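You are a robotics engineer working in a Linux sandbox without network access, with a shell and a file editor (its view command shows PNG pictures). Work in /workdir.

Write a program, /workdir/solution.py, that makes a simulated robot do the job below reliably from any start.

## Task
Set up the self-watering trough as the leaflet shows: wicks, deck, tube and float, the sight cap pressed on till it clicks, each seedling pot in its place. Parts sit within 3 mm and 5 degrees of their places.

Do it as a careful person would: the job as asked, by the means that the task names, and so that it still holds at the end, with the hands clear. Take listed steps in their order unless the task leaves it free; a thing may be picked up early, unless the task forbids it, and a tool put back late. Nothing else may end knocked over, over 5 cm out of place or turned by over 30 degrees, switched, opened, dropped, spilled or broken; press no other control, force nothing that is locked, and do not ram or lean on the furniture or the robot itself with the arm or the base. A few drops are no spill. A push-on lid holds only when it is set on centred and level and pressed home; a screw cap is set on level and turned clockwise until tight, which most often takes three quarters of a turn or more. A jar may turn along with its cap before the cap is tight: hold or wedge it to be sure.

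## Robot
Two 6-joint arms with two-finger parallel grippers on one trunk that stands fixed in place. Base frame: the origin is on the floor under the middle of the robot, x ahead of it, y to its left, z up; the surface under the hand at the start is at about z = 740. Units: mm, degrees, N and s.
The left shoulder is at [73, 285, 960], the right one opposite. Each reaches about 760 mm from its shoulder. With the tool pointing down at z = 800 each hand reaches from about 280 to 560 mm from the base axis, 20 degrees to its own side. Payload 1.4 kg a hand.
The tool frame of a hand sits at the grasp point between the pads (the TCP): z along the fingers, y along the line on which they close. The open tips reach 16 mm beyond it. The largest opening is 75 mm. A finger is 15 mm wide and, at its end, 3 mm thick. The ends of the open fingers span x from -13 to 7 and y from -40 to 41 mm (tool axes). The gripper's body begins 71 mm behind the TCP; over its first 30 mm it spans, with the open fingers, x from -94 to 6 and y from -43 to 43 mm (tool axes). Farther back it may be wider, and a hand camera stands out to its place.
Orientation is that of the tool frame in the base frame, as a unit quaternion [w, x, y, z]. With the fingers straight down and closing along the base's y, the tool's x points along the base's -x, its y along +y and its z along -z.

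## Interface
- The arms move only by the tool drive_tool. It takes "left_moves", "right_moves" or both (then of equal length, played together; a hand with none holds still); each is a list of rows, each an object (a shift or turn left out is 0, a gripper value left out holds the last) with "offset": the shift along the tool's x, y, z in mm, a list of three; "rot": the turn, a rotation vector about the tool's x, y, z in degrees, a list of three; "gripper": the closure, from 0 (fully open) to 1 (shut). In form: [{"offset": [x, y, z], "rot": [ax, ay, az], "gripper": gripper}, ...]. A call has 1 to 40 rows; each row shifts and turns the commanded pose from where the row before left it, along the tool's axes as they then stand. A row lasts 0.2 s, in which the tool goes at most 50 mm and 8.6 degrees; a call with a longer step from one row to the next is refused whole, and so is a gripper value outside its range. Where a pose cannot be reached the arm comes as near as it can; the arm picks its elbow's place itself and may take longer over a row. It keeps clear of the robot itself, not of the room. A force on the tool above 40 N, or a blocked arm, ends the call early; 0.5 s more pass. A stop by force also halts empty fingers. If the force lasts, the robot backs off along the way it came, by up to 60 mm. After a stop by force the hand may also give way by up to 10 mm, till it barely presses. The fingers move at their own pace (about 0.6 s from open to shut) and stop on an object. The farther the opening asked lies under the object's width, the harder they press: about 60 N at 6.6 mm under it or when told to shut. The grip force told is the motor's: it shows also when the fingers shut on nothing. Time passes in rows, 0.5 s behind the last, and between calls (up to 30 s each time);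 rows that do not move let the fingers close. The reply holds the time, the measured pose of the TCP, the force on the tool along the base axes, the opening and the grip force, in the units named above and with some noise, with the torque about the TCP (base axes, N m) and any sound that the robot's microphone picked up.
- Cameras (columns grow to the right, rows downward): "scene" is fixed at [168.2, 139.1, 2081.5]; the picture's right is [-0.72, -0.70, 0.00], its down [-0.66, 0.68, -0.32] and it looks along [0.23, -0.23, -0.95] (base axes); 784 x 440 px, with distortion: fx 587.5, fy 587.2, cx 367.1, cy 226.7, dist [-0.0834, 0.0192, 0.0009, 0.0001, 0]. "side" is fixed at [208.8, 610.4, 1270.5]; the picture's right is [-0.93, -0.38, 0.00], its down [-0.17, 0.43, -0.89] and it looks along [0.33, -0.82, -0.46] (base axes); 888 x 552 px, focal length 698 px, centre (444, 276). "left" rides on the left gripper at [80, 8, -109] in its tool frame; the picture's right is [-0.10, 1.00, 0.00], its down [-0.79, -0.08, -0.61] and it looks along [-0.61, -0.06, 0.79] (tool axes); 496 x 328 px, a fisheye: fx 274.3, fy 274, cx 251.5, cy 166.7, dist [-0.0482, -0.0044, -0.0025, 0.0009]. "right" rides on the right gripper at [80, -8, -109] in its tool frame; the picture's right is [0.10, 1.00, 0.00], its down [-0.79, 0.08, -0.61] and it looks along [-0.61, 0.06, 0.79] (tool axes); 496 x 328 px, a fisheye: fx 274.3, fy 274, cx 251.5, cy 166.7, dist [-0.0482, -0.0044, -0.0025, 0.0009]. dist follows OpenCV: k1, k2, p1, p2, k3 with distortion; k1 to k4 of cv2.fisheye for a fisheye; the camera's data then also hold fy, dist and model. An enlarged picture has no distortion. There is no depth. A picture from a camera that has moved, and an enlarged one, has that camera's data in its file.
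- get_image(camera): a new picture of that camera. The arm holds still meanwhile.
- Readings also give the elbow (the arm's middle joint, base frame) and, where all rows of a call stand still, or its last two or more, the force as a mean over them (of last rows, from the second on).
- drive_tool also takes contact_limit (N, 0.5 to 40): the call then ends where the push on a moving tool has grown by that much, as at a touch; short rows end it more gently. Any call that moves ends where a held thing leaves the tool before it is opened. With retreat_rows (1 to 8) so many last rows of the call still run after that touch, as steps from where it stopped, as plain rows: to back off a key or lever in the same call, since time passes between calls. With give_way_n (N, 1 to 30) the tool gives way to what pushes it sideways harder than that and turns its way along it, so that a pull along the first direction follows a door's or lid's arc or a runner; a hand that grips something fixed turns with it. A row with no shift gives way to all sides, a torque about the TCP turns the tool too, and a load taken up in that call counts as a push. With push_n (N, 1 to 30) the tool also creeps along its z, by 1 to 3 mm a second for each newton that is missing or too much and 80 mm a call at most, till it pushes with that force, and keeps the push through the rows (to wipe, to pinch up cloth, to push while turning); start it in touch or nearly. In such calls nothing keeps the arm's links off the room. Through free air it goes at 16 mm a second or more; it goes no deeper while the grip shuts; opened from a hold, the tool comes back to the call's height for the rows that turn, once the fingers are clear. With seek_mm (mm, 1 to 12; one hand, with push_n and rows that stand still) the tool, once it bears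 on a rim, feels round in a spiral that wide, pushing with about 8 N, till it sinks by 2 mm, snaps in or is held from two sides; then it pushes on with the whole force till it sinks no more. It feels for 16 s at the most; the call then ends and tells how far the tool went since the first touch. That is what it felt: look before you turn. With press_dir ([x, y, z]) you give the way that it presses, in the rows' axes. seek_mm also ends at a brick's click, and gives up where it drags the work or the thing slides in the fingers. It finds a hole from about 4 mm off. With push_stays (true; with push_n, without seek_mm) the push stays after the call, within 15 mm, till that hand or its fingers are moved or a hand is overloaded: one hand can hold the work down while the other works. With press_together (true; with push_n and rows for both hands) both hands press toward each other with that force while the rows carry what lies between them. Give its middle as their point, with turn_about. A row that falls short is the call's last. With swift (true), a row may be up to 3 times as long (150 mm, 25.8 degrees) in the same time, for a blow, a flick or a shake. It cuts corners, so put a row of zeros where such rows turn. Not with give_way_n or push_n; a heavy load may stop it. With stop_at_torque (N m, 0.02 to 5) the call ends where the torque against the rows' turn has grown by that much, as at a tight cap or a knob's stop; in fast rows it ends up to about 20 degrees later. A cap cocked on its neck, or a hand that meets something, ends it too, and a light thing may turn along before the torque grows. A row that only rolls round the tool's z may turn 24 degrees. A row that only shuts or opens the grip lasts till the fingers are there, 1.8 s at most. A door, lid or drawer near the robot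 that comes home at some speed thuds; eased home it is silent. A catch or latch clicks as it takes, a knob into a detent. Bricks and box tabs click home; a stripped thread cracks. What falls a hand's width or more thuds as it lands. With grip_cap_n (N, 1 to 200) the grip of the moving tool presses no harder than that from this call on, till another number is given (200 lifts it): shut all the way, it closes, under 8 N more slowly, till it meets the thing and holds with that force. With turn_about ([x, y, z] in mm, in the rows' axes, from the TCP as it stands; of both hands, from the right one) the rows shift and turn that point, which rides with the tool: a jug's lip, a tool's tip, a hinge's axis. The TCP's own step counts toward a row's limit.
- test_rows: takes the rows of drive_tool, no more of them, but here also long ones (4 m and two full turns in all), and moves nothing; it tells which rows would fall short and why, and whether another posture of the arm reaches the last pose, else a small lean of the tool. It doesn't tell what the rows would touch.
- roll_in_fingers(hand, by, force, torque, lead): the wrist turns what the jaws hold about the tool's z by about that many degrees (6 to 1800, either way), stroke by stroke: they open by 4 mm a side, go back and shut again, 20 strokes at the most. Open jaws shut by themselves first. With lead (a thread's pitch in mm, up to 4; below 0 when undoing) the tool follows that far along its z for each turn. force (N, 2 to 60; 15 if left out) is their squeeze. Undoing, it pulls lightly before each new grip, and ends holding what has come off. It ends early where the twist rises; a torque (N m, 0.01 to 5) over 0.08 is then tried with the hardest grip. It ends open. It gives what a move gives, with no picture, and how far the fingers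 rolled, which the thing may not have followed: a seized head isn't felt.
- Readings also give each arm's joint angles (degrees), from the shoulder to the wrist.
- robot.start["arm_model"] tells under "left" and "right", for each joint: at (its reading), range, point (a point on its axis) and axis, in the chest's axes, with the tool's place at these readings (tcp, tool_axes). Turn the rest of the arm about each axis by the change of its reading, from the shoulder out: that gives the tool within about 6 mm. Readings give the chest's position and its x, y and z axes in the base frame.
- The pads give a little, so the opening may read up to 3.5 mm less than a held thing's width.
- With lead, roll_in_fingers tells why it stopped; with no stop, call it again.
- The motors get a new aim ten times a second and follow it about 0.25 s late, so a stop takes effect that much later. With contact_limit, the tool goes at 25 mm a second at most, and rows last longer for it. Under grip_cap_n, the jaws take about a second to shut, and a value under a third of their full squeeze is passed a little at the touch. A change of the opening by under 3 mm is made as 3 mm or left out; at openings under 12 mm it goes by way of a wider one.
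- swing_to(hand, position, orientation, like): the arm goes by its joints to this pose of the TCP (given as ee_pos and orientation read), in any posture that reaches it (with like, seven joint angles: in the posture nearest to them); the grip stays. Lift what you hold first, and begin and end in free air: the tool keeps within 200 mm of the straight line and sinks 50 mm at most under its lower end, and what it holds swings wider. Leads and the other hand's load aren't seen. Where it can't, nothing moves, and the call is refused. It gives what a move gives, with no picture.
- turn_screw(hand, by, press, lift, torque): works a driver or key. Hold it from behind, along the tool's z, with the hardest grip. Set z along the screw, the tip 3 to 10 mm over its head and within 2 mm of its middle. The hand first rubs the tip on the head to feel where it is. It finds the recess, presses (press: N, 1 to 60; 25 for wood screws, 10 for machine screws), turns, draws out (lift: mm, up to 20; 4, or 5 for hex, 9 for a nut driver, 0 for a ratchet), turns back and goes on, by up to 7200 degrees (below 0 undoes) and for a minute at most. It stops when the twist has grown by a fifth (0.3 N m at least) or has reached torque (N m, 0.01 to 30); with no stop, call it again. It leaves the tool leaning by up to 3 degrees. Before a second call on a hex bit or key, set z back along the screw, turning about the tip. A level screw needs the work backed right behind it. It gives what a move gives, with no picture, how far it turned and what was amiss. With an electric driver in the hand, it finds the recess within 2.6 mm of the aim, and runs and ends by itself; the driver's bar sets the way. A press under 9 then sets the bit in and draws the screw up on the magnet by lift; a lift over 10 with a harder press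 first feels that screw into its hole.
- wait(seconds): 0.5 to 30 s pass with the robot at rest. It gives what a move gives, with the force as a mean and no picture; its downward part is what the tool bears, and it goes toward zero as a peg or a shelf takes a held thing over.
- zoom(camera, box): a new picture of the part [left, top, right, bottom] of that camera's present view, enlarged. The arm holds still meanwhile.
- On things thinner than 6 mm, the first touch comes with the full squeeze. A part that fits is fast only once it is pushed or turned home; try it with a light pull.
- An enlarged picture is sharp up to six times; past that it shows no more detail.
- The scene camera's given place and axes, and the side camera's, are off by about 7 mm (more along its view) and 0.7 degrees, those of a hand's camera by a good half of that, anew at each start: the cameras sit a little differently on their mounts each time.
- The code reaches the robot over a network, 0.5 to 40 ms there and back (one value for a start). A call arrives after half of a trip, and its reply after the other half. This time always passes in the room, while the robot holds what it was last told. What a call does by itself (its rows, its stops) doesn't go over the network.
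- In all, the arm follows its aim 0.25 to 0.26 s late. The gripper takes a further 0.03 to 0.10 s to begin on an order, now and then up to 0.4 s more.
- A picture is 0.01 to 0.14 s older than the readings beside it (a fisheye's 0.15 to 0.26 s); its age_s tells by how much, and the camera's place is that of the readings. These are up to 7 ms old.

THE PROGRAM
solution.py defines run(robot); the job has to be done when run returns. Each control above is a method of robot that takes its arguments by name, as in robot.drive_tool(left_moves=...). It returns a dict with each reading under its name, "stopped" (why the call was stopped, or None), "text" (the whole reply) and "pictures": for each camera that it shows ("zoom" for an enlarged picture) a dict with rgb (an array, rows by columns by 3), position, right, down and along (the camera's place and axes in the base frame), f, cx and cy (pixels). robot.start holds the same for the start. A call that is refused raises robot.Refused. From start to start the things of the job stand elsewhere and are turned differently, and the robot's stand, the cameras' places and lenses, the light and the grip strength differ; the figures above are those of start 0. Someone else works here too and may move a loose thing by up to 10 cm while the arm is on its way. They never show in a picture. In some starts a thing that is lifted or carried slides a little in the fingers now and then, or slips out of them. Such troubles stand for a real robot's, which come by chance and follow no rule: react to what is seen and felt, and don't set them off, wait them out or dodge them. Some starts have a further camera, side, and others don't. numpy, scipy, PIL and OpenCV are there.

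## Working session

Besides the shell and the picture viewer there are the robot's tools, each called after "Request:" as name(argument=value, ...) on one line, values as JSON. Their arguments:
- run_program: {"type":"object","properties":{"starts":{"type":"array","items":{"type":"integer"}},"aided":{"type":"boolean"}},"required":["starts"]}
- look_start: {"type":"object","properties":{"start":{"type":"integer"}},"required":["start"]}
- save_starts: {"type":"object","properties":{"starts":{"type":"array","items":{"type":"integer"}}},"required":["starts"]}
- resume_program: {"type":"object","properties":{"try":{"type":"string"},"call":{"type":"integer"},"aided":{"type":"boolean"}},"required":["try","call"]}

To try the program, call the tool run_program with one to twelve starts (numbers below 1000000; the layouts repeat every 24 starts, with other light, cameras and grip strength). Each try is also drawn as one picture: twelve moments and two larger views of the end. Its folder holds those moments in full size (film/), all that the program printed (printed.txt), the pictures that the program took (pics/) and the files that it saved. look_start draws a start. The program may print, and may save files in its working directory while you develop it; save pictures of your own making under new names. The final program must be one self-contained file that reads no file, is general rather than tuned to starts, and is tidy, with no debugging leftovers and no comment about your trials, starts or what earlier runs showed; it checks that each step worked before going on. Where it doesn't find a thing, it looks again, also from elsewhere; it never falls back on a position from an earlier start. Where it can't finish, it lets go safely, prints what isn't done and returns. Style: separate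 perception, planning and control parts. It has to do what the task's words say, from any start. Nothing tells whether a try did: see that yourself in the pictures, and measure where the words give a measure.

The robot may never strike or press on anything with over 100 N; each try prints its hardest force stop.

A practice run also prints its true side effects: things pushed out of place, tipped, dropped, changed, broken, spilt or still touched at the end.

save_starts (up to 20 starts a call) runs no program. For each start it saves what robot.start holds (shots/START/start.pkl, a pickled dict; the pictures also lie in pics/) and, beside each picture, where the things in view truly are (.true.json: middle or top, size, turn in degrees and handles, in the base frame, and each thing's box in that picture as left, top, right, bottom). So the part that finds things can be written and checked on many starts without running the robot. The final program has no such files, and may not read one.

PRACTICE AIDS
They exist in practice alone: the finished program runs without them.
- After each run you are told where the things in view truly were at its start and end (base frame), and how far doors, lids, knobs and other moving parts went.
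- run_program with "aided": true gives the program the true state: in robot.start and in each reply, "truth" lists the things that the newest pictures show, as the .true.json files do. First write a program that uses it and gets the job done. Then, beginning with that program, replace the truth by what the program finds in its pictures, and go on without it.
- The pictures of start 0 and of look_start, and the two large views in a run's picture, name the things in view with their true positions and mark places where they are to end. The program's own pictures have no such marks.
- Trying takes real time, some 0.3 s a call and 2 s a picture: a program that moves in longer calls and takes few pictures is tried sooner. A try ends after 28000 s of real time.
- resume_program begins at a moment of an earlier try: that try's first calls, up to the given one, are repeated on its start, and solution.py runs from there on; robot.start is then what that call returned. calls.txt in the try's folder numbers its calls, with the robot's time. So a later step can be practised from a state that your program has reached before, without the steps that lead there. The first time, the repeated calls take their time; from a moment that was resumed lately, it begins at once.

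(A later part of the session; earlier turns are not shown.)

```bash
cd /workdir && cat > dev/t_body2.py <<'EOF'
from lib import *
import re
from scipy.optimize import differential_evolution
L,A=pickle.load(open(sorted(glob.glob('/workdir/runs/014*'))[0]+'/data.pkl','rb')); arm=Arm.__new__(Arm); arm.__dict__=A
Ts=[];bad=[]
for t,p,r in L:
    if t!='in': continue
    m=re.search(r'\(row (\d+): .*?short by ([\d.]+)',r)
    if m and int(m.group(1))==1: continue
    Ts.append(p[int(m.group(1))-1] if m else p[-1]); bad.append(bool(m))
Ts=np.array(Ts); bad=np.array(bad); q=arm.solve(Ts)[0]; _,P,ax=arm.chain(q)
B=hand_balls(75.)[-26:]; B=np.vstack([B[-21:],[(0,40,12,3),(0,-40,12,3)]]); X=B[:,:3]@Ts[:,:3,:3].swapaxes(1,2)+Ts[:,None,:3,3]; r=B[:,3]
def parts(p):
    x0,y0,z0,rc,zc,xt,yt,ru,w=p
    def bx(x0,y0,z0):
        d=np.stack([X[...,0]-x0,np.abs(X[...,1])-y0,X[...,2]-z0],-1); return (np.linalg.norm(np.maximum(d,0),axis=-1)+np.minimum(d.max(-1),0)-r).min(1)
    h=np.hypot(X[...,0]-60,X[...,1]+300); cyl=(np.hypot(h,np.maximum(X[...,2]-zc,0))-rc-r).min(1)
    u=P[:,2]-P[:,1]; s=np.clip(((X-P[:,1,None])*u[:,None]).sum(-1)/264**2,0,1); up=(np.linalg.norm(X-P[:,1,None]-s[...,None]*u[:,None],axis=-1)-r-ru).min(1)
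    return np.stack([bx(x0,y0,z0),cyl,bx(xt,yt,2000),up,np.linalg.norm(P[:,4]-P[:,1],axis=1)-w],1)
def cost(p):
    d=parts(p).min(1); return np.sum(np.sqrt(1+np.where(bad,d+3,np.minimum(d,0))**2/9))
res=differential_evolution(cost,[(50,200),(200,600),(740,950),(10,80),(850,1050),(-100,150),(50,250),(10,60),(50,150)],seed=0,maxiter=150,popsize=12,tol=1e-4)
print(res.x,res.fun); D=parts(res.x); d=D.min(1)
print(np.percentile(d[bad],[0,10,50,90,97,100]),np.percentile(d[~bad],[0,5,20]),np.bincount(D[bad].argmin(1)))
for i in np.flatnonzero(bad&(d>6)): print(Ts[i,:3,3].round(),q[i].round(),D[i].round(),apply(Ts[i],(85,0,-116)).round())
EOF
cd dev && OMP_NUM_THREADS=1 python3 t_body2.py
```

```text
[163.83 431.7  866.53  44.92 932.42 -37.04 161.72  39.58  95.1 ] 447.88237382502234
[-23.97 -14.78  -2.63   6.96  11.33  19.79] [-9.57 -2.88  6.5 ] [66 13  1 52  1]
[ 262. -270.  865.] [ 12. -30. 156.  25.   7.  12.] [ 34.   9. 171.   7.  60.] [ 130. -265.  921.]
[ 261. -401.  927.] [-23. -53. 159.  21.   6.   5.] [ 42.  15. 218.   8.  48.] [ 138. -327.  929.]
[ 217. -431.  833.] [-13. -13. 159.  22.  47.  73.] [ 11.  85. 259.  69.  49.] [ 220. -288.  847.]
[  86. -432.  935.] [-130.  -29.  145.   84.  -51. -115.] [ 48.  32. 183.  10.  48.] [ -45. -372.  935.]
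[ 211. -209.  837.] [ 31. -18. 153.  31.  -6. -24.] [ 13.  15. 200.  12.  67.] [ 146. -302.  926.]
[ 208. -140.  842.] [ 45. -15. 151.  22.  -8. -18.] [  7.  36. 183.  34.  86.] [ 154. -252.  914.]
[ 142. -194.  901.] [ 48. -34. 145.  62. -17. -68.] [ 20.  43. 110.  21.  62.] [ 195. -299.  984.]
[ 204. -464.  771.] [-38.  13. 146.  22.  -1. -77.] [  6. 124. 337. 129. 110.] [ 137. -518.  886.]
[ 216. -158.  803.] [ 43.   6. 142.  26.  -1.  -6.] [ 11.  47. 174.  46. 121.] [ 152. -231.  909.]
[ 198. -150.  848.] [ 47.  -9. 144.  33.   1.   6.] [  7.  30. 138.  17. 104.] [ 117. -221.  942.]
[ 169. -497.  816.] [-52.   4. 141.  37.  27.  95.] [ 14. 130. 344. 127. 111.] [ 275. -425.  881.]
[ 123. -418.  896.] [-24. -39. 153.  65.  43.  88.] [ 18.  21. 220.   6.  26.] [ 177. -287.  922.]
[ 178. -364.  903.] [  2. -41. 151.  64.  38.  79.] [ 24.  27. 173.   8.  37.] [ 152. -228.  941.]
[209. -62. 833.] [ 58.  17. 120.  39.  -0.  -2.] [  8. 122. 172. 105. 201.] [ 162. -142.  943.]
[225.   2. 804.] [ 54.  13. 145. -15. -23. -26.] [ 10. 156. 211. 177. 158.] [ 220. -139.  831.]
[ 217. -259.  815.] [  1. -11. 155.  36.   2.  83.] [ 10.  67. 215.  67.  49.] [ 205. -172.  929.]
[ 220. -173.  819.] [ 29. -11. 154.  23. -25. -60.] [ 13.  90. 207.  90.  70.] [ 222. -303.  881.]
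[ 271. -377.  950.] [ -9. -51. 153.  27.  18.  15.] [ 65.  23. 211.   7.  68.] [ 150. -300.  952.]
```

```bash
cd /workdir && cat > dev/t_servo.py <<'EOF'
from lib import *
for run in ('013_start3','013_start5'):
    L,A=pickle.load(open(f'/workdir/runs/{run}/data.pkl','rb')); arm=Arm.__new__(Arm); arm.__dict__=A
    qc=np.array([l[1] for l in L]); qr=np.array([arm.solve(l[3])[0] for l in L]); qj=np.array([l[2] for l in L])
    print(run,'told-vs-joint', (qr-qj).mean(0),(qr-qj).std(0))
    print('ramp: dcmd sign, lag (cmd-read)')
    for i in list(range(8,22))+list(range(30,40)): print(i,np.sign(qc[i]-qc[i-1])[0],(qc[i]-qr[i]).round(2),(qr[i]-qr[i-1]).round(2))
    k=np.arange(58,87); mv=qr[k]-qr[k-1]; lag=qc[k]-qr[k]
    for j in range(6):
        m=np.abs(mv[:,j])>0.3; X=np.c_[np.ones(m.sum()),np.sign(mv[m,j])]; c=np.linalg.lstsq(X,lag[m,j],rcond=None)[0]; print(j,m.sum(),c.round(2),(lag[m,j]-X@c).std().round(2))
EOF
cd dev && OMP_NUM_THREADS=1 python3 t_servo.py
```

```text
013_start3 told-vs-joint [ 0.   -0.02  0.01 -0.01 -0.   -0.  ] [0.04 0.06 0.1  0.09 0.06 0.05]
ramp: dcmd sign, lag (cmd-read)
8 1.0 [ 0.17  0.19  0.16 -0.28  0.23  0.26] [ 0.05  0.17 -0.08  0.27 -0.03 -0.05]
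9 1.0 [0.26 0.33 0.01 0.15 0.39 0.5 ] [-0.04 -0.08  0.23 -0.28 -0.01 -0.05]
10 1.0 [ 0.25  0.34  0.13 -0.06  0.34  0.19] [ 0.07  0.05 -0.04  0.36  0.2   0.51]
11 1.0 [ 0.24  0.34 -0.16  0.04  0.24  0.12] [0.07 0.07 0.37 0.06 0.25 0.27]
12 1.0 [ 0.12  0.12  0.33 -0.33  0.13  0.19] [ 0.17  0.28 -0.41  0.52  0.26  0.14]
13 -1.0 [ 0.04  0.01  0.17 -0.2   0.09  0.06] [ 0.03  0.05  0.08 -0.28 -0.11 -0.08]
14 -1.0 [ 0.08 -0.    0.28 -0.48 -0.05 -0.15] [-0.1  -0.05 -0.19  0.13 -0.    0.02]
15 -1.0 [ 0.07 -0.01 -0.27  0.38 -0.19 -0.05] [-0.05 -0.05  0.48 -1.01 -0.01 -0.3 ]
16 -1.0 [ 0.03 -0.07 -0.04  0.03 -0.23 -0.26] [-0.02 -0.   -0.32  0.2  -0.11  0.  ]
17 -1.0 [-0.01 -0.17  0.32 -0.38 -0.12 -0.25] [-0.02  0.04 -0.43  0.26 -0.27 -0.2 ]
18 -1.0 [-0.   -0.09 -0.15  0.3  -0.13 -0.17] [-0.07 -0.14  0.38 -0.83 -0.13 -0.29]
19 -1.0 [-0.05 -0.2  -0.1  -0.04 -0.29 -0.47] [-0.01  0.05 -0.13  0.19  0.01  0.1 ]
20 -1.0 [-0.11 -0.27  0.15 -0.04 -0.41 -0.31] [ 0.    0.01 -0.33 -0.15 -0.03 -0.35]
21 -1.0 [-0.06 -0.19  0.14 -0.24 -0.26 -0.23] [-0.11 -0.14 -0.06  0.05 -0.31 -0.29]
30 -1.0 [-0.32 -0.39  0.16 -0.26 -0.41 -0.31] [ 0.21 -0.19 -0.15 -0.26  0.05 -0.17]
31 -1.0 [-0.32 -0.47  0.18 -0.38 -0.33 -0.04] [-0.06  0.02 -0.1  -0.03 -0.23 -0.47]
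32 -1.0 [-0.18 -0.62  0.4  -0.63 -0.56 -0.25] [-0.2   0.09 -0.3   0.1   0.08  0.01]
33 1.0 [-0.07 -0.42  0.13 -0.02 -0.29 -0.03] [-0.05 -0.14  0.35 -0.46 -0.12 -0.03]
34 1.0 [ 0.01 -0.29 -0.09  0.21 -0.24  0.2 ] [-0.02 -0.07  0.3  -0.09  0.1  -0.03]
35 1.0 [ 0.02 -0.27  0.16 -0.09 -0.02  0.11] [ 0.04  0.04 -0.17  0.45 -0.06  0.29]
36 1.0 [-0.02 -0.09 -0.19  0.35 -0.09  0.01] [ 0.11 -0.11  0.43 -0.29  0.21  0.3 ]
37 1.0 [ 0.06 -0.11 -0.18  0.43  0.09  0.24] [-0.03  0.07  0.08  0.07 -0.03 -0.02]
38 1.0 [ 0.07 -0.2   0.51 -0.59  0.34  0.22] [ 0.06  0.15 -0.61  1.17 -0.1   0.21]
39 1.0 [ 0.23 -0.09  0.28 -0.07  0.37  0.32] [-0.1  -0.05  0.31 -0.37  0.13  0.11]
0 21 [0.03 0.2 ] 0.1
1 11 [-0.06  0.36] 0.14
2 21 [0.03 0.16] 0.25
3 27 [-0.04  0.19] 0.27
4 23 [-0.07  0.19] 0.13
5 26 [0.   0.19] 0.14
013_start5 told-vs-joint [-0.01  0.   -0.    0.01  0.   -0.01] [0.03 0.06 0.1  0.1  0.06 0.06]
ramp: dcmd sign, lag (cmd-read)
8 1.0 [ 0.39  0.47 -0.37  0.45  0.44  0.1 ] [-0.07  0.12  0.24 -0.    0.04  0.4 ]
9 1.0 [ 0.26  0.19 -0.04 -0.03  0.28  0.39] [ 0.19  0.34 -0.25  0.64  0.3  -0.09]
10 1.0 [ 0.43  0.2  -0.1   0.06  0.27  0.14] [-0.11  0.05  0.14  0.06  0.16  0.45]
11 1.0 [ 0.42  0.32 -0.05  0.18  0.42  0.39] [ 0.07 -0.06  0.03  0.03  0.   -0.05]
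12 1.0 [ 0.15  0.19  0.16 -0.22  0.23  0.08] [ 0.33  0.19 -0.13  0.55  0.34  0.51]
13 -1.0 [ 0.15  0.06  0.1  -0.33 -0.01 -0.04] [-0.06  0.07 -0.02 -0.04  0.09 -0.08]
14 -1.0 [ 0.12  0.08 -0.13 -0.05 -0.11  0.14] [-0.03 -0.08  0.15 -0.43 -0.04 -0.38]
15 -1.0 [ 0.19 -0.04 -0.31  0.2  -0.13  0.04] [-0.12  0.06  0.1  -0.4  -0.14 -0.1 ]
16 -1.0 [-0.06 -0.12  0.02 -0.1  -0.35 -0.21] [ 0.19  0.01 -0.41  0.15  0.07  0.05]
17 -1.0 [ 0.1  -0.1  -0.07 -0.17 -0.04 -0.05] [-0.22 -0.07  0.01 -0.08 -0.45 -0.36]
18 -1.0 [ 0.02 -0.07 -0.08 -0.02 -0.22 -0.13] [ 0.02 -0.09 -0.07 -0.3   0.03 -0.11]
19 -1.0 [-0.02 -0.04 -0.46  0.41 -0.21  0.02] [-0.02 -0.09  0.3  -0.57 -0.16 -0.35]
20 -1.0 [-0.08 -0.22 -0.31  0.03 -0.46 -0.16] [-0.    0.13 -0.24  0.23  0.1  -0.02]
21 -1.0 [-0.17 -0.28 -0.19 -0.1  -0.59 -0.16] [ 0.03 -0.01 -0.19 -0.02 -0.02 -0.2 ]
30 -1.0 [-0.15 -0.49 -0.01 -0.36 -0.43 -0.15] [ 0.02 -0.02 -0.02 -0.06  0.08 -0.23]
31 -1.0 [-0.09 -0.68  0.2  -0.53 -0.2  -0.31] [-0.12  0.13 -0.29  0.03 -0.38 -0.03]
32 -1.0 [-0.08 -0.52 -0.14 -0.04 -0.27 -0.1 ] [-0.07 -0.22  0.26 -0.64 -0.08 -0.42]
33 1.0 [ 0.01 -0.44 -0.02 -0.09  0.04  0.2 ] [-0.03 -0.02 -0.04  0.2  -0.16 -0.1 ]
34 1.0 [ 0.13 -0.34 -0.16  0.12  0.06  0.26] [-0.06 -0.04  0.22 -0.07  0.13  0.14]
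35 1.0 [ 0.09 -0.25 -0.12  0.18  0.28  0.34] [ 0.1  -0.02  0.03  0.09 -0.07  0.12]
36 1.0 [ 0.11 -0.18 -0.22  0.27  0.37  0.27] [ 0.04 -0.01  0.19  0.07  0.06  0.27]
37 1.0 [ 0.09 -0.21  0.11 -0.12 -0.01  0.16] [ 0.08  0.09 -0.25  0.54  0.54  0.32]
38 1.0 [ 0.18 -0.03 -0.18  0.27  0.26  0.36] [-0.03 -0.13  0.37 -0.25 -0.12 -0.  ]
39 1.0 [ 0.01 -0.1  -0.23  0.21 -0.04  0.2 ] [0.22 0.14 0.14 0.22 0.45 0.36]
0 24 [0.05 0.13] 0.12
1 11 [-0.06  0.23] 0.18
2 24 [-0.13  0.09] 0.42
3 26 [-0.04  0.35] 0.26
4 24 [-0.08  0.14] 0.17
5 25 [0.   0.12] 0.12
```

```bash
cd /workdir && cp -r src /tmp/src_bak1 && cat > src/h_hand.py <<'EOF'


# ======================================================================================
# Control: one hand
# ======================================================================================

class Hand:
    """Drives one arm to true poses, keeping an estimate of the pose that its motors aim at."""

    FRICTION = np.array([0.17, 0.3, 0.12, 0.2, 0.18, 0.16])      # degrees by which a moving joint trails its aim

    def __init__(self, robot, side, belief):
        self.robot, self.side = robot, side
        self.arm = Arm(robot.start["arm_model"][side], np.array(robot.start["chest position"]))
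        self.reply = robot.start
        self.tool = ToolNode(belief, self.arm, *self._readings())
        self.camera = Camera(robot, side, belief, self.tool)
        self.aim, self.aim_doubt = self.tool.told, 4.0
        self.held = self.held_gap = None
        self.parked = np.array([80 * np.sign(self.arm.base[1]), -5, 95, 75, 0, 0])

    def _readings(self):
        w, x, y, z = self.reply[self.side + "_orientation"]
        told = frame(Rotation.from_quat([x, y, z, w]).as_matrix(), self.reply[self.side + "_ee_pos"])
        return told, self.arm.angles(self.reply[self.side + "_joint angles"])

    @property
    def pose(self):
        return self.tool.pose

    @property
    def joints(self):
        return self.tool.q + self.tool.error

    def outline(self):
        """The arm as a line of points."""
        pose, points, _ = self.arm.chain(self.joints)
        return np.vstack([points[:5], pose[:3, 3]])

    @property
    def gap(self):
        return self.reply[self.side + "_finger_gap"]

    @property
    def force(self):
        return np.array(self.reply[self.side + "_force"])

    def send(self, aims, gap=None, **options):
        """Leads the motors' aim through the poses; tells whether the calls ran to their end."""
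        twists = []
        for a, b in zip([self.aim, *aims], aims):
            d = twist_between(a, b)
            n = int(max(np.linalg.norm(d[:3]) / 48, np.linalg.norm(d[3:]) / (8 * DEG))) + 1
            twists += [twist_between(blend(a, b, i / n), blend(a, b, (i + 1) / n)) for i in range(n)]
        rows = [{"offset": d[:3].tolist(), "rot": (d[3:] / DEG).tolist()} for d in twists]
        if gap is not None:
            rows[0]["gripper"] = float(np.clip(1 - gap / FULL_GAP, 0, 1))
        self.aim = aims[-1]
        for i in range(0, len(rows), 40):
            self.reply = self.robot.drive_tool(**{self.side + "_moves": rows[i:i + 40]}, **options)
            self.tool.moved(*self._readings())
            if self.reply["stopped"]:
                self.aim, self.aim_doubt = self.tool.told, 10.0
                return False
        return True

    def drive(self, path, gap=None, touching=False, **options):
        """Follows joint angles, one set a row, as the motors are to read them; each joint is led by its friction."""
        q = np.vstack([self.arm.solve(self.tool.told)[0], path])
        rows = np.r_[1:len(q), len(q) - 1]
        trend = q[np.minimum(rows + 2, len(q) - 1)] - q[np.maximum(rows - 3, 0)]
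        if not self.send(self.arm.pose(q[rows] + self.FRICTION * np.clip(trend / 0.2, -1, 1)), gap, **options):
            return False
        miss = twist_between(self.arm.pose(q[-1]), self.tool.told)
        if not touching:
            self.aim_doubt += 0.08 + np.abs(q[-1] - q[0]).max() / 40 + (np.linalg.norm(miss[:3]) / 5) ** 4
            gain = self.aim_doubt / (self.aim_doubt + 1)
            self.aim, self.aim_doubt = twisted(self.aim, gain * miss), gain
        return np.linalg.norm(miss[:3]) < 20

    def follow(self, joint_path, step=35, gap=None):
        """Travels along true joint angles at `step` mm a row."""
        q = np.vstack([self.joints, joint_path])
        moves = np.linalg.norm(np.diff(self.arm.pose(q)[:, :3, 3], axis=0), axis=1)
        along = np.r_[0, np.cumsum(np.maximum(moves / step, np.abs(np.diff(q, axis=0)).max(1) / 6.5) + 1e-6)]
        at = np.linspace(0, along[-1], int(along[-1]) + 2)[1:]
        return self.drive(np.array([np.interp(at, along, column) for column in q.T]).T - self.tool.error, gap)

    def go(self, pose, step=12, gap=None, **options):
        """Moves straight to a true pose nearby at `step` mm a row."""
        start, goal = self.tool.told, self.tool.told_for(pose)
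        d = twist_between(start, goal)
        n = int(max(np.linalg.norm(d[:3]) / step, np.linalg.norm(d[3:]) / (4 * DEG))) + 1
        return self.drive(self.arm.solve(np.array([blend(start, goal, i / n) for i in range(1, n + 1)]))[0], gap, **options)

    def settle(self, pose, within=0.8, tries=4, point=(0, 0, 0)):
        """Goes to the pose and corrects until a point of the tool is centred; its height counts less."""
        for _ in range(tries):
            miss = (apply(pose, point) - apply(self.pose, point)) * (1, 1, 0.4)
            if np.linalg.norm(miss) < within and np.linalg.norm(twist_between(self.pose, pose)[3:]) < max(within, 0.8) * DEG:
                break
            if not self.go(pose):
                return False
        return True

    def open(self, gap):
        self.send([self.aim], gap)

    def close(self, force):
        self.send([self.aim], 0, grip_cap_n=force)
EOF
python3 - <<'EOF'
import re
p='/workdir/src/c_edges.py'; s=open(p).read()
a=s.index('def refine_pose'); b=s.index('def fit_shape')
s=s[:a]+'''def refine_pose(view, shape, T, prior, prior_info, screens):
    """Robust least squares on the edges, from the pose T on. Edges of one cue share an unknown bias."""
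    for reach in (6, 4, 3, 3):
        samples = Samples(view, shape, T, screens)
        if len(samples) < 8:
            return None
        offsets, strength = edge_offsets(view, samples, reach)
        group = np.unique(samples.cues @ (1, 2, 4), return_inverse=True)[1]
        A = np.c_[np.einsum("ni,nik->nk", samples.normals, samples.jacobian), np.eye(group.max() + 1)[group]]
        noise = np.hypot(0.35, 0.12 * samples.scale)
        trust = np.clip((strength - 0.03) / 0.08, 0, 1)
        known = np.eye(A.shape[1]) / (0.8 * noise.mean()) ** 2
        known[:6, :6] = prior_info
        back, d = np.r_[twist_between(T, prior), np.zeros(A.shape[1] - 6)], np.zeros(A.shape[1])
        for width in (reach / 1.5, reach / 2.5, reach / 3.5, reach / 3.5):
            weight = trust / noise ** 2 / (1 + ((offsets - A @ d) / np.maximum(width, 1.5 * noise)) ** 2) ** 2
            weight *= min(1.0, 40 / len(samples))
            info = A.T @ (A * weight[:, None])
            d = np.linalg.solve(info + known, A.T @ (weight * offsets) + known @ back)
        T, left = twisted(T, d[:6]), offsets - A @ d
    close = np.exp(-0.5 * (left / (2 * noise)) ** 2)
    found = float(np.mean((np.abs(left) < 2.5 * noise) & (trust > 0.4)))
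    back = twist_between(T, prior)
    score = float(np.mean(close * saturate(strength))) - 0.002 * back @ prior_info @ back
    info = info[:6, :6] - info[:6, 6:] @ np.linalg.solve((info + known)[6:, 6:], info[6:, :6])
    return Fit(T, info, A[:, :6].T @ (weight * left), samples, found, score)


'''+s[b:]
open(p,'w').write(s)

p='/workdir/src/f_plan.py'; s=open(p).read()
s=s.replace('''FULL_GAP = 75.0
''','''FULL_GAP = 75.0
TRUNK = (60, 0, 0, 112, 440, 0, 876)      # the prism round the robot's own body that the hands must stay out of
''')
s=s.replace('''        self.prisms = [p for t in things if t.kind is not LEAFLET for p in t.kind.prisms(t.pose)]
''','''        self.prisms = [TRUNK] + [p for t in things if t.kind is not LEAFLET for p in t.kind.prisms(t.pose)]
''')
s=s.replace("max([p[-1] for p in self.prisms], default=0)","max(p[-1] for p in self.prisms)")
s=s.replace('''        """The same for a hand at these joint angles, with the wrist's motor that stands out ahead of it."""
        poses, points, axes = arm.chain(q)
        motor = self.distance(points[..., 4, :] - 66 * axes[..., 4, :]) - 52
        return np.minimum(self.clearance(poses, balls), motor)
''','''        """The same for a hand at these joint angles; the wrist's motor and the upper arm near the camera count too."""
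        poses, points, axes = arm.chain(q)
        motor = self.distance(points[..., 4, :] - 66 * axes[..., 4, :]) - 52
        camera, upper = poses[..., :3, :] @ (85, 0, -116, 1) - points[..., 1, :], unit(points[..., 2, :] - points[..., 1, :])
        beside = camera - upper * np.clip((camera * upper).sum(-1, keepdims=True), -60, arm.UPPER[2])
        return np.min([self.clearance(poses, balls), motor, np.linalg.norm(beside, axis=-1) - 78], axis=0)
''')
open(p,'w').write(s)
EOF
cat > dev/t_body3.py <<'EOF'
from lib import *
import re
L,A=pickle.load(open(sorted(glob.glob('/workdir/runs/014*'))[0]+'/data.pkl','rb')); arm=Arm.__new__(Arm); arm.__dict__=A
class C:
    def distance(s,p): return np.full(len(p),100.)
room=Room([],C()); out=[]
for t,p,r in L:
    m=re.search(r'\(row (\d+): .*?short by ([\d.]+)',r)
    if t!='in' or m and int(m.group(1))==1: continue
    T=p[int(m.group(1))-1] if m else p[-1]
    out.append((bool(m),room.arm_clearance(arm,arm.solve(T)[0],hand_balls(75.))))
o=np.array(out); print(np.percentile(o[o[:,0]>0,1],[0,10,50,90,97,100]),np.percentile(o[o[:,0]==0,1],[0,10,30,50]))
EOF
cd dev; export OMP_NUM_THREADS=1; python3 t_body3.py; (python3 pl.py 0 1 2 3 4 5 6 7 8 9 10 11 > /tmp/p1 &  python3 pl.py 12 13 14 15 16 17 18 19 20 21 22 23 > /tmp/p2; wait); cat /tmp/p1 /tmp/p2
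```

```text
[-67.61 -38.59 -21.44 -11.8   -4.92   7.98] [-22.78 -11.58  -2.99   7.41]
0 wick:22 wick:15 wick:15 deck:22 tube:22^4 floa:22^8 ~sigh:0 sigh:55 yell:22^5 pink:22^5 blue:22^5 [7]
1 wick:22 wick:22 wick:22(4,10) ~deckL:8 deck:15 tube:22^4 floa:15^8 sigh:55 yell:22^5 pink:35^5 blue:22^5 [5]
2 wick:22 wick:29 ~wickL:22 wick:35^4 ~deckL:29 deck:29 tube:40^4 floa:45^8 ~sigh:15 sighL:55 yell:29^5 pink:29^5 blue:35^10 [8]
3 wick:22 wick:22 wick:15 ~deckL:22 deck:15 tube:8 floa:15^8 ~sigh:15 sigh:60 yell:15^5 pink:15^5 blue:15^5 [8]
4 wick:29 wickL:29 wick:29 deckL:45 tube:29^4 floa:15^8 sigh:65 yell:22^5 pink:40^10 blue:15^5 [4]
5 wick:22 wick:29 wick:15 deck:29 tube:22^4 floaL:22^8 sigh:65 yell:22^5 pink:8 blue:22^5 [4]
6 wickL:35^4 wickL:40^4 wickL:45(10,4)^7 ~deckL:40 deckL:35 tubeL:35^4 floaL:35^8 ~sighL:15 sighL:60 yellL:50^10 pinkL:50(25,3)^10 blueL:35(25,3)^17 [8]
7 wick:29 wick:35 wick:40(9,4)^4 ~deckL:8 deck:35 tube:29^4 floa:29^8 ~sigh:15 sigh:60 yell:50^10 ~pink:22 pinkL:50^5 blue:29^17 [7]
8 wick:40^4 wick:45(10,5)^7 ~wick:22 wickL:45(19,4)^7 ~deckL:0 deck:45 tube:40^4 floa:45^8 sigh:65 yell:50^17 ~pink:22 pinkL:45^5 blue:40(25,2)^10 [9]
9 wick:22 wick:22 wick:22 ~deckL:8 deck:15 tube:22^4 floa:15^8 ~sigh:30 sighL:55 yell:22^5 pink:8 blue:22^5 [7]
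10 wick:35 wick:29 ~wickL:40 wick:40^4 ~deckL:15 deck:40(7,2) tube:35^4 floa:35^8 ~blue:22 ~sigh:6 sigh:55 yell:45^10 pink:55^10 blue:35(11,2)^10 [16]
11 wick:22 wick:35 ~wickL:22 wick:22 ~deckL:15 deck:15 tube:22^4 floa:29^8 sigh:70(5,9) yell:8 pink:8 blue:22^5 [7]
12 wick:22 wick:22 wick:29(3,8) deck:35 tube:22^4 floa:8^8 ~sigh:0 sighL:55 yell:15^5 pink:22^5 blue:35^5 [9]
13 wick:22 wick:40 ~wick:22 wickL:35 deckL:29(3,24) tube:22^4 floa:15^8 sighL:65 yell:35^5 ~pink:22 pinkL:40^5 blue:22^5 [5]
14 wick:22 wick:22 wick:29 ~deckL:15 deck:22 tube:22^4 floa:22^8 ~sigh:-6 sigh:55 yell:22^5 pinkL:55^5 blue:22^5 [8]
15 wick:22 wick:22 wickL:40^4 ~deckL:8 deck:29 tube:22^4 floa:22^8 ~sigh:15 sigh:55 yell:29^5 pinkL:45^5 blue:22^5 [7]
16 wick:22 wick:15 wick:15 deck:20 tube:22^4 floa:15^8 sigh:65 yell:15^5 pink:15^5 blue:15^5 [5]
17 wick:22 wick:29 wick:40^4 ~deckL:15 deck:35 tube:22^4 floa:22^8 sigh:70(5,9) yell:29^5 ~pink:22 pinkL:40^5 blue:22^5 [5]
18 wick:29 wick:29 wick:22 ~deckL:15 deck:22 tube:29^4 floa:35^8 ~sigh:0 sigh:55 yell:35^5 pink:35^5 blue:35^5 [6]
19 wick:40^4 wick:40^4 wick:40^4 ~deckL:22 deck:45 tube:50^4 floa:50^8 sighL:65 yell:50(22,4) pink:40(25,2)^10 blue:50(25,3)^10 [5]
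20 wick:35 wick:40(18,2)^4 wick:45(7,3)^4 ~deckL:8 deck:35 tube:35^4 floa:40^8 sigh:55 yell:50^10 pink:50(25,3)^10 blue:35(25,2)^10 [6]
21 wick:22 wick:29 wick:35 ~deckL:15 deck:29 tube:40^4 floa:22^8 sigh:55(-1,9) yell:29^5 pinkL:40^5 blue:22^10 [9]
22 wick:29 wick:15 ~wickL:45 wick:22 deck:10 tube:0 floa:8^8 ~sigh:-6 sigh:55 yell:35^5 pink:8 blue:15^5 [10]
23 wick:22 wick:22 wick:35(3,5) ~deckL:22 deck:22 tube:29^4 floa:29^8 sigh:70 yell:22^5 pink:35^5 blue:29^5 [6]
```

```bash
cd /workdir && python3 - <<'EOF'
p='/workdir/src/f_plan.py'; s=open(p).read()
a=s.index('    def outline(self, thing):'); b=s.index('class Hop:')
s=s[:a]+'''    def outline(self, thing):
        """Points round the held part and what shows the place that it is to enter."""
        if self.guide.kind is TROUGH:
            return apply(self.guide.pose, TROUGH.corners())
        mouth = [apply(self.pose, ring_points(thing.kind.radius + 12, self.gates[-1][0] + dz, n=8)) for dz in (-20, 0)]
        return np.vstack([apply(thing.pose, thing.kind.corners()), *mouth])

    def offset(self, thing):
        """How far the part's foot, or either end of a long part, is off to the side."""
        feet = np.array([(0, 0, 0)] if thing.kind.round else [(-125, 0, 0), (125, 0, 0)])
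        return np.hypot(*(apply(inv(self.pose) @ thing.pose, feet) - feet).T[:2]).max()

    def lean(self, thing):
        return angle_between(self.pose[:3, 2], thing.pose[:3, 2])

    def height(self, thing):
        return (inv(self.pose) @ thing.pose)[2, 3]

    def holds(self, thing):
        """Whether the part sits in this place."""
        middle = apply(inv(self.pose) @ thing.pose, thing.kind.shape.centre) - thing.kind.shape.centre
        return np.linalg.norm(middle) < 3.0 and self.lean(thing) < (5.0 if thing.kind.round else 1.5)


'''+s[b:]
s=s.replace('''    ways = []
    for level, pull in ((0, 0), (860, 0), (900, 0), (940, 0), (980, 0), (940, 60), (1000, 60), (1050, 140)):
''','''    ways, ends = [], arm.pose([start, goal])
    hang = max(pose[2, 3] - (apply(pose, balls[:, :3])[:, 2] - balls[:, 3]).min() for pose in ends)
    direct = [(0, 0)] * int(np.linalg.norm((ends[0] - ends[1])[:2, 3]) < 70)
    for level, pull in direct + [(TRAVEL + hang + up, pull) for up, pull in DETOURS]:
''')
s=s.replace('''TRUNK = (''','''TRAVEL = TABLE + 110      # a travelling hand and its load stay above this height, clear of any part wherever it stands
DETOURS = ((0, 0), (35, 0), (70, 0), (0, -50), (70, -50), (35, 60), (110, 0), (110, 60), (170, 140))      # higher, farther back
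TRUNK = (''')
open(p,'w').write(s)

p='/workdir/src/e_survey.py'; s=open(p).read()
s=s.replace('''        self.kind, self.state = kind, "lost"
''','''        self.kind, self.state, self.place = kind, "lost", None
''')
s=s.replace('''        self.put(seat.guide, seat.local, variances((0.8, 0.8, 0.6), 0.7 if self.kind.round else 0.3))
        self.state = "seated"
''','''        self.put(seat.guide, seat.local, variances((0.8, 0.8, 0.6), 1.0 if self.kind.round else 0.3))
        self.state, self.place = "seated", seat
''')
open(p,'w').write(s)

p='/workdir/src/i_handle.py'; s=open(p).read()
s=s.replace("thing.doubt(thing.shake() / 16)","thing.doubt(thing.shake() / 100)")
a=s.index('    def align(')
s=s[:a]+'''    def hold_over(self, hand, seat, height):
        return self.holding_at(hand, shifted(seat.pose, height * UP))

    def look_in(self, hand, seat):
        view = hand.camera.look_at(seat.outline(hand.held), 8)
        for thing in (seat.guide, hand.held):
            self.eyes.measure(hand, view, thing)
        self.check_grip(hand)

    def align(self, hand, seat, height, within):
        """Holds the part `height` over its seat, looking and correcting until it is centred there."""
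        for _ in range(4):
            hand.settle(self.hold_over(hand, seat, height), within, 5, hand.held.local[:3, 3])
            self.look_in(hand, seat)
            if seat.offset(hand.held) < 1.3 * within and seat.lean(hand.held) < 1.5:
                return

    def lower(self, hand, seat, height):
        """Lowers the part gently to a height over its seat; tells whether it got there."""
        goal = self.hold_over(hand, seat, height)
        hand.go(goal, 3, touching=True)
        self.check_grip(hand)
        return hand.pose[2, 3] - goal[2, 3] < 2.5

    def enter(self, hand, seat, height, within):
        """Leads the part's foot through an opening; where it meets the rim, it is lifted and centred again."""
        for _ in range(8):
            self.align(hand, seat, height + 2.5, within)
            if self.lower(hand, seat, height - 6):
                return
            self.look_in(hand, seat)
            hand.go(self.hold_over(hand, seat, height + 2.5))
        raise Trouble(f"the {hand.held.kind.name} doesn't go in")

    def insert(self, hand, site):
        """Leads the held part through its seat's openings, one after the other, and lets it go there."""
        thing, seat = hand.held, site.seat
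        self.measure_held(hand)
        for t in dict.fromkeys((self.bench.trough, seat.guide)):
            t.doubt(t.shake() / 8)
            if self.eyes.measure(hand, self.eyes.picture(hand, [t], 10), t) is False:
                raise Trouble(f"the {t.kind.name} isn't where it was")
        for height, within in seat.gates:
            if height > site.drop:
                self.enter(hand, seat, height, within)
        if thing.kind is CAP:
            self.press(hand, seat)
        elif seat.height(thing) > site.drop + 2:
            self.lower(hand, seat, site.drop)
        thing.seat(seat)
        self.release(hand, site)
        self.inspect(hand, thing)

    def inspect(self, hand, thing):
        """Looks from above at whether a part that was let go sits in its place."""
        self.travel(hand, viewpoint(self.planner.room(), hand.arm, thing.middle, 200))
        self.eyes.measure(hand, self.eyes.picture(hand, [self.bench.trough], 10), self.bench.trough)
        view = self.eyes.picture(hand, [thing], 25)
        self.eyes.measure(hand, view, thing.place.guide)
        seen = self.eyes.measure(hand, view, thing)
        if seen is False or not thing.place.holds(thing):
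            print(f"the {thing.kind.name} doesn't sit right")

    def press(self, hand, seat):
        raise NotImplementedError
'''
open(p,'w').write(s)

p='/workdir/src/f_plan.py'; s=open(p).read()
s=s.replace('''    def __init__(self, pose, rise=30.0, play=6.0, penalty=0.0, seat=None):
        self.pose, self.rise, self.play, self.penalty, self.seat = pose, rise, play, penalty, seat
''','''    def __init__(self, pose, rise=30.0, play=6.0, penalty=0.0, seat=None, drop=0.0):
        self.pose, self.rise, self.play, self.penalty, self.seat, self.drop = pose, rise, play, penalty, seat, drop
''')
s=s.replace("self.play, penalty, self) for drop","self.play, penalty, self, drop) for drop")
open(p,'w').write(s)
EOF
cat > src/j_job.py <<'EOF'


# ======================================================================================
# The job
# ======================================================================================

def leaflet_steps(b):
    """The steps in the leaflet's order, each as (parts, their seats)."""
    wick_seats = [Seat(b.trough, x, FLOOR, [(10, 1.0)], 62, 2.5, ((0, 0), (4, 1), (7, 3))) for x in WICK_SEATS]
    steps = [(b.wicks, wick_seats),
             ([b.deck], [Seat(b.trough, 0, LEDGE, [(12, 1.0)], 24, 5, ((0, 0),))]),
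             ([b.tube], [Seat(b.deck, TUBE_SEAT, FLOOR - LEDGE, [(45.6, 0.45), (10, 1.3)], 62, 4, ((0, 0), (4, 1)))]),
             ([b.float], [Seat(b.tube, 0, 0, [(70, 0.6)], 80, 4, ((4, 0), (10, 0.5)))]),
             ([b.cap], [Seat(b.tube, 0, 60, [(28, 1.5)], 38, 4, ((0, 0),))])]
    for colour in ("yellow", "pink", "blue"):
        drops = ((1, 0), (5, 0.7), (10, 1.5), (17, 3))
        steps.append(([b.pots[colour]], [Seat(b.deck, POT_SEATS[colour], -26, [(30, 1.0)], 40, 2.5, drops)]))
    return steps


class Job:
    def __init__(self, robot):
        self.bench = Bench()
        self.hands = [Hand(robot, side, self.bench.belief) for side in ("left", "right")]
        self.eyes = Eyes(robot, self.bench, self.hands)
        self.planner = Planner(self.bench, self.hands)
        self.handler = Handler(self.bench, self.eyes, self.planner, self.hands)
        self.steps = leaflet_steps(self.bench)
        self.hop = None

    def prepare(self):
        for hand in self.hands:
            for gap in (75, 40):
                hand.open(gap)
                self.eyes.find_fingers(hand)
            hand.follow([hand.parked])
        self.eyes.survey()
        trough = self.bench.trough
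        hand = min(self.hands, key=lambda h: np.linalg.norm(h.arm.base - trough.middle))
        self.handler.travel(hand, viewpoint(self.planner.room(), hand.arm, trough.middle, 260), FULL_GAP)
        self.handler.sight(hand, trough)
        self.eyes.map_clutter()

    def survey(self):
        for hand in self.hands:
            self.handler.park(hand)
        self.eyes.survey()

    def fetch(self, things, seats):
        """Picks up one of the things, or what is in its way."""
        seen, last = set(), None
        while True:
            plan = self.planner.next_hop(things, [site for seat in seats for site in seat.sites()])
            if not plan:
                raise Trouble(f"no way to bring the {things[0].kind.name} to its place")
            thing, hop = plan
            known = (thing, hop.hand) in seen
            if (thing, hop.hand) != last or np.linalg.norm(twist_between(hop.hand.pose, hop.take)[3:]) > 12 * DEG:
                self.handler.approach(thing, hop)
                last = thing, hop.hand
                seen.add(last)
            if known:
                self.hop = hop
                return self.handler.take(thing, hop)

    def deliver(self, hand):
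        """Brings the held part to its seat, or sets it down on the way."""
        target = self.hop.target
        site = self.handler.carry(hand, target.seat.sites() if target.seat else [target])
        site = site or self.handler.carry(hand, self.planner.stops(self.planner.room(), hand.held))
        if not site:
            raise Trouble(f"no place for the {hand.held.kind.name}")
        (self.handler.insert if site.seat else self.handler.set_down)(hand, site)

    def open_step(self):
        """The parts and the free seats of the first step that isn't done."""
        for things, seats in self.steps:
            taken = [t.place for t in things if t.state == "seated"]
            if len(taken) < len(seats):
                return [t for t in things if t.state != "seated"], [seat for seat in seats if seat not in taken]

    def work(self):
        troubles = 0
        while self.open_step() and troubles < 4:
            try:
                holders = [hand for hand in self.hands if hand.held]
                if holders:
                    self.deliver(holders[0])
                else:
                    self.fetch(*self.open_step())
            except Trouble as trouble:
                print("Looking again:", trouble)
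                troubles += 1
                self.survey()
        for hand in self.hands:
            self.handler.park(hand)


def run(robot):
    job = Job(robot)
    job.prepare()
    job.work()
EOF
cat > dev/log.py <<'EOF'
import pickle as _pk, time as _time, traceback as _tb, io as _io, zlib as _zl, base64 as _b64
np.set_printoptions(precision=2,suppress=True,linewidth=200)
_F=open('out.txt','w'); _S=dict(n=0,calls=0,truth=[],job=None,t0=_time.time())
def P(*a): print(*a,file=_F,flush=True)
def _dg(d): return d/np.r_[1,1,1,DEG,DEG,DEG]
_fit=fit_shape
def fit_shape(view,shape,T,cov,screens=()):
    f=_fit(view,shape,T,cov,screens); _S['last']=(view,shape,T,cov,screens,f); return f
_measure=Eyes.measure
def _m(self,hand,view,thing):
    _S['last']=None; before=thing.pose; T0,c0=self.belief.expect(hand.camera,thing); r=_measure(self,hand,view,thing)
    if _S['last']:
        _,shape,T,cov,screens,f=_S['last']; _S['n']+=1; n=_S['n']
        d=(hand.camera.pose[:3,:3]@(f.pose[:3,3]-T0[:3,3])) if f else None
        P(f"  m{n} c{view.call} {thing.kind.name}/{thing.state} {r}",f"n{f.count} found {f.found:.2f} score {f.score:.2f} sur {f.surprise(T0,c0):.0f} d {d} lean {angle_between(f.pose[:3,2],T0[:3,2]):.1f} at {thing.pose[:3,3].round()}" if f else '')
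        _pk.dump(dict(call=view.call,f=view.f,centre=view.centre,kind=thing.kind.name,T=T,cov=cov,fit=f and f.pose,gap=hand.gap,cam=hand.camera.pose,tool=hand.pose,
            screens=[(next((t.kind.name for t in self.bench.things if t.kind.screen is s),'hand'),p,g) for s,p,g in screens]),_M); _M.flush()
    else: P(f"  m- c{view.call} {thing.kind.name}/{thing.state} None")
    return r
_M=open('meas.pkl','wb')
Eyes.measure=_m
_zoom=Camera.zoom
def _z(self,*a):
    v=_zoom(self,*a); v.call=_S['calls']; return v
Camera.zoom=_z
def _trace(cls,name,fmt=lambda *a,**k:'',after=None):
    if not hasattr(cls,name): return
    f=getattr(cls,name)
    def g(self,*a,**k):
        if fmt: P(f"{name} [c{_S['calls']} {_time.time()-_S['t0']:.0f}s]",fmt(self,*a,**k))
        r=f(self,*a,**k)
        if after: P(f"   {name} c{_S['calls']} ->",r,after(self,*a,**k))
        return r
    setattr(cls,name,g)
def _tl(T): return f"az {heading(-T[:3,0]):.0f} tilt {-np.arctan2(T[2,0],-T[2,2])/DEG:.0f} at {T[:3,3].round()}"
def _rel(seat,thing):
    T=inv(seat.pose)@thing.pose; return f"rel {seat.pose[:3,:3]@T[:3,3]} off {seat.offset(thing):.2f} lean {seat.lean(thing):.1f}"
_trace(Handler,'approach',lambda s,t,h:f"{t.kind.name} {h.hand.side} {_tl(h.take)} -> {_tl(h.leave)} {'seat' if h.target.seat else 'stop'}")
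_trace(Handler,'take',lambda s,t,h:f"{t.kind.name} {h.hand.side} {_tl(h.take)} w {h.grasp.width} play {h.source.play}",lambda s,t,h:f"gap {h.hand.gap} slip {_dg(twist_between(inv(h.grasp.pose),t.local))}")
_trace(Handler,'insert',lambda s,h,si:f"{_tl(h.pose)} drop {si.drop:.0f} gap {h.gap}")
_trace(Handler,'set_down',lambda s,h,si:f"{_tl(h.pose)} gap {h.gap}")
_trace(Handler,'look_in',None,lambda s,h,se:_rel(se,h.held))
_trace(Handler,'lower',None,lambda s,h,se,z:f"to {z} {_rel(se,h.held)} F {h.force}")
_trace(Handler,'inspect',None,lambda s,h,t:f"{t.kind.name} {_rel(t.place,t)}")
_trace(Handler,'release',lambda s,h,si:f"F {h.force}")
_trace(Eyes,'survey',after=lambda s:[t.kind.name for t in s.bench.things if t.state=='lost'])
_settle=Hand.settle
def _st(self,pose,*a,**k):
    c=_S['calls']; r=_settle(self,pose,*a,**k); d=twist_between(self.pose,pose)
    P(f"    settle {_S['calls']-c} left {self.pose[:3,:3]@d[:3]} {np.linalg.norm(d[3:])/DEG:.1f} F {self.force}")
    return r
Hand.settle=_st
_D=open('drive.pkl','wb')
_drive=Hand.drive
def _dr(self,path,*a,**k):
    q0=self.arm.solve(self.tool.told)[0]; r=_drive(self,path,*a,**k)
    _pk.dump(dict(call=_S['calls'],side=self.side,q0=q0,goal=path[-1],n=len(path),told=self.tool.told,aim=self.aim,force=self.force,torque=self.reply[self.side+'_torque'],k=k),_D); _D.flush()
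    if not r and not self.reply['stopped']: P('   SHORT',_S['calls'],self.reply['text'][-300:])
    return r
Hand.drive=_dr
class _Rob:
    def __init__(s,r): s.r=r; s.start=r.start; s.Refused=r.Refused
    def __getattr__(s,n):
        def call(**k):
            _S['calls']+=1; r=getattr(s.r,n)(**k)
            if r.get('stopped'): P('   STOP',_S['calls'],r['stopped'])
            odd=[l for l in r['text'].split('\n') if not l.startswith(('time:','left_','right_','chest ','left joints','right joints')) and l.strip()]
            if odd and n!='zoom': P('   TEXT',_S['calls'],odd)
            if r.get('truth'): _S['truth']=r['truth']
            return r
        return call
_KINDS={k.name:k for k in (TROUGH,LEAFLET,BLOCK,WICK,DECK,TUBE,FLOAT,CAP,*POTS.values())}
_CLS={c.__name__:c for c in list(globals().values()) if isinstance(c,type)}
class _Pk(_pk.Pickler):
    def persistent_id(s,o):
        if isinstance(o,Kind): return ('kind',o.name)
        if isinstance(o,_Rob): return ('rob',)
        if isinstance(o,type) and _CLS.get(o.__name__) is o and o.__module__==Job.__module__: return ('cls',o.__name__)
        if isinstance(o,Survey): return ('none',)
        if isinstance(o,np.ndarray) and o.size>1e6 and o.dtype==np.float32: return ('field',np.minimum(o,250).astype(np.uint8).tobytes(),o.shape)
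        if isinstance(o,np.ndarray) and o.ndim==3 and o.dtype==np.uint8: return ('pic',o.shape)
class _Un(_pk.Unpickler):
    def persistent_load(s,p):
        if p[0]=='field': return np.frombuffer(p[1],np.uint8).reshape(p[2]).astype(np.float32)
        if p[0]=='pic': return np.zeros(p[1],np.uint8)
        return {'kind':lambda:_KINDS[p[1]],'rob':lambda:_S['rob'],'cls':lambda:_CLS[p[1]],'none':lambda:None}[p[0]]()
def checkpoint(tag):
    b=_io.BytesIO(); _Pk(b).dump((_S['job'],_S['calls'])); open(f"ck{_S['calls']}",'wb').write(_zl.compress(b.getvalue())); P('CHECKPOINT',_S['calls'],tag)
def _ck(cls,name):
    f=getattr(cls,name)
    def g(self,*a,**k):
        checkpoint(name); return f(self,*a,**k)
    setattr(cls,name,g)
_ck(Job,'fetch'); _ck(Job,'deliver'); _ck(Handler,'press')
_init=Job.__init__
def _ji(self,robot): _init(self,robot); _S['job']=self
Job.__init__=_ji
_run=run
_print=print
def print(*a,**k):
    if 'file' not in k: _print('!!',*a,file=_F,flush=True)
    _print(*a,**k)
STATE=None
def resumed(job): job.work()
def run(robot):
    _S['rob']=_Rob(robot)
    try:
        if STATE:
            _S['job'],_S['calls']=_Un(_io.BytesIO(_zl.decompress(_b64.b64decode(STATE)))).load(); resumed(_S['job'])
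        else: _run(_S['rob'])
    except Exception: P(_tb.format_exc()); _print(_tb.format_exc()[-400:])
    P('END',_S['calls'],round(_time.time()-_S['t0']),'s, cpu',round(_time.process_time()))
EOF
cat > dev/build.py <<'EOF'
import glob,sys,base64,os
src=''.join(open(f).read() for f in sorted(glob.glob('/workdir/src/*.py')))
for f in sys.argv[1:]:
    src+='\n\n'+(f"STATE={base64.b64encode(open(f,'rb').read())!r}" if os.path.basename(f).startswith('ck') else open(f).read())
open('/workdir/solution.py','w').write(src.rstrip()+'\n'); compile(src,'s','exec')
EOF
python3 dev/build.py dev/log.py
```

```text
(no output)
```

Request:
run_program(starts=[3])

```text
start 3: the program ran to its end; ended at 876 s after 954 calls; force stops 0; side effects: wt float is still touched; picture: runs/015_start3/film.png
truly, at the start (base frame, mm): watering trough middle [536.0, -190.0, 771.0], turned -88.0 degrees; clay wick middle [386.0, -249.0, 758.0], turned -36.0 degrees; clay wick middle [439.0, -251.0, 758.0], turned -81.0 degrees; clay wick middle [422.0, -218.0, 758.0], turned -65.0 degrees; pot deck middle [559.0, 136.0, 754.0], turned 141.0 degrees; level tube middle [266.0, -261.0, 775.0], turned 39.0 degrees; level float middle [334.0, -137.0, 789.0], turned -82.0 degrees; pink seedling pot middle [502.0, -426.0, 787.0], turned -95.0 degrees; yellow seedling pot middle [419.0, -472.0, 787.0], turned 170.0 degrees; blue seedling pot middle [388.0, -312.0, 787.0], turned -120.0 degrees; sight cap middle [419.0, -150.0, 755.0], turned 22.0 degrees; parts block middle [329.0, -94.0, 748.0], turned -82.0 degrees; filter screen middle [438.0, -565.0, 757.0], turned -90.0 degrees; valve wheel middle [348.0, -615.0, 753.0], turned -90.0 degrees; filter bowl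 middle [533.0, -580.0, 767.0], turned -90.0 degrees
truly, at the end (base frame, mm): watering trough middle [536.0, -189.0, 771.0], turned -88.0 degrees; clay wick middle [533.0, -92.0, 766.0], turned -85.0 degrees; clay wick middle [534.0, -150.0, 766.0], turned -81.0 degrees; clay wick middle [537.0, -230.0, 766.0], turned -64.0 degrees; pot deck middle [535.0, -191.0, 804.0], turned -88.0 degrees; level tube middle [539.0, -287.0, 783.0], turned 19.0 degrees; level float middle [111.0, -561.0, 988.0], turned 160.0 degrees; pink seedling pot middle [502.0, -426.0, 787.0], turned -95.0 degrees; yellow seedling pot middle [419.0, -472.0, 787.0], turned 170.0 degrees; blue seedling pot middle [388.0, -312.0, 787.0], turned -120.0 degrees; sight cap middle [419.0, -150.0, 755.0], turned 22.0 degrees; valve wheel middle [348.0, -615.0, 753.0], turned -90.0 degrees; plant carton back bottom flap middle [332.0, 620.0, 751.0], turned to 0.0 degrees (shut 90.0, open 0.0); plant carton right bottom flap middle [336.0, 585.0, 744.0], turned to -0.0 degrees (shut 90.0, open 0.0); pressure gauge middle [358.0, -700.0, 755.0], turned -65.0 degrees; filter screen middle [438.0, -565.0, 757.0], turned -90.0 degrees
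truly, parts that move: plant carton back bottom flap turns from 90 (shut) to 0 (open) degrees: 0 at the start, 0 to 0 on the way, 0 at the end; plant carton right bottom flap turns from 90 (shut) to 0 (open) degrees: -0 at the start, -0 to -0 on the way, -0 at the end; plant carton back wall turns from 90 (shut) to 0 (open) degrees: 178 at the start, 178 to 178 on the way, 178 at the end
Looking again: the wick doesn't go in
the deck doesn't sit right
Looking again: the tube doesn't go in
Looking again: the float doesn't go in
Looking again: the float doesn't go in
```

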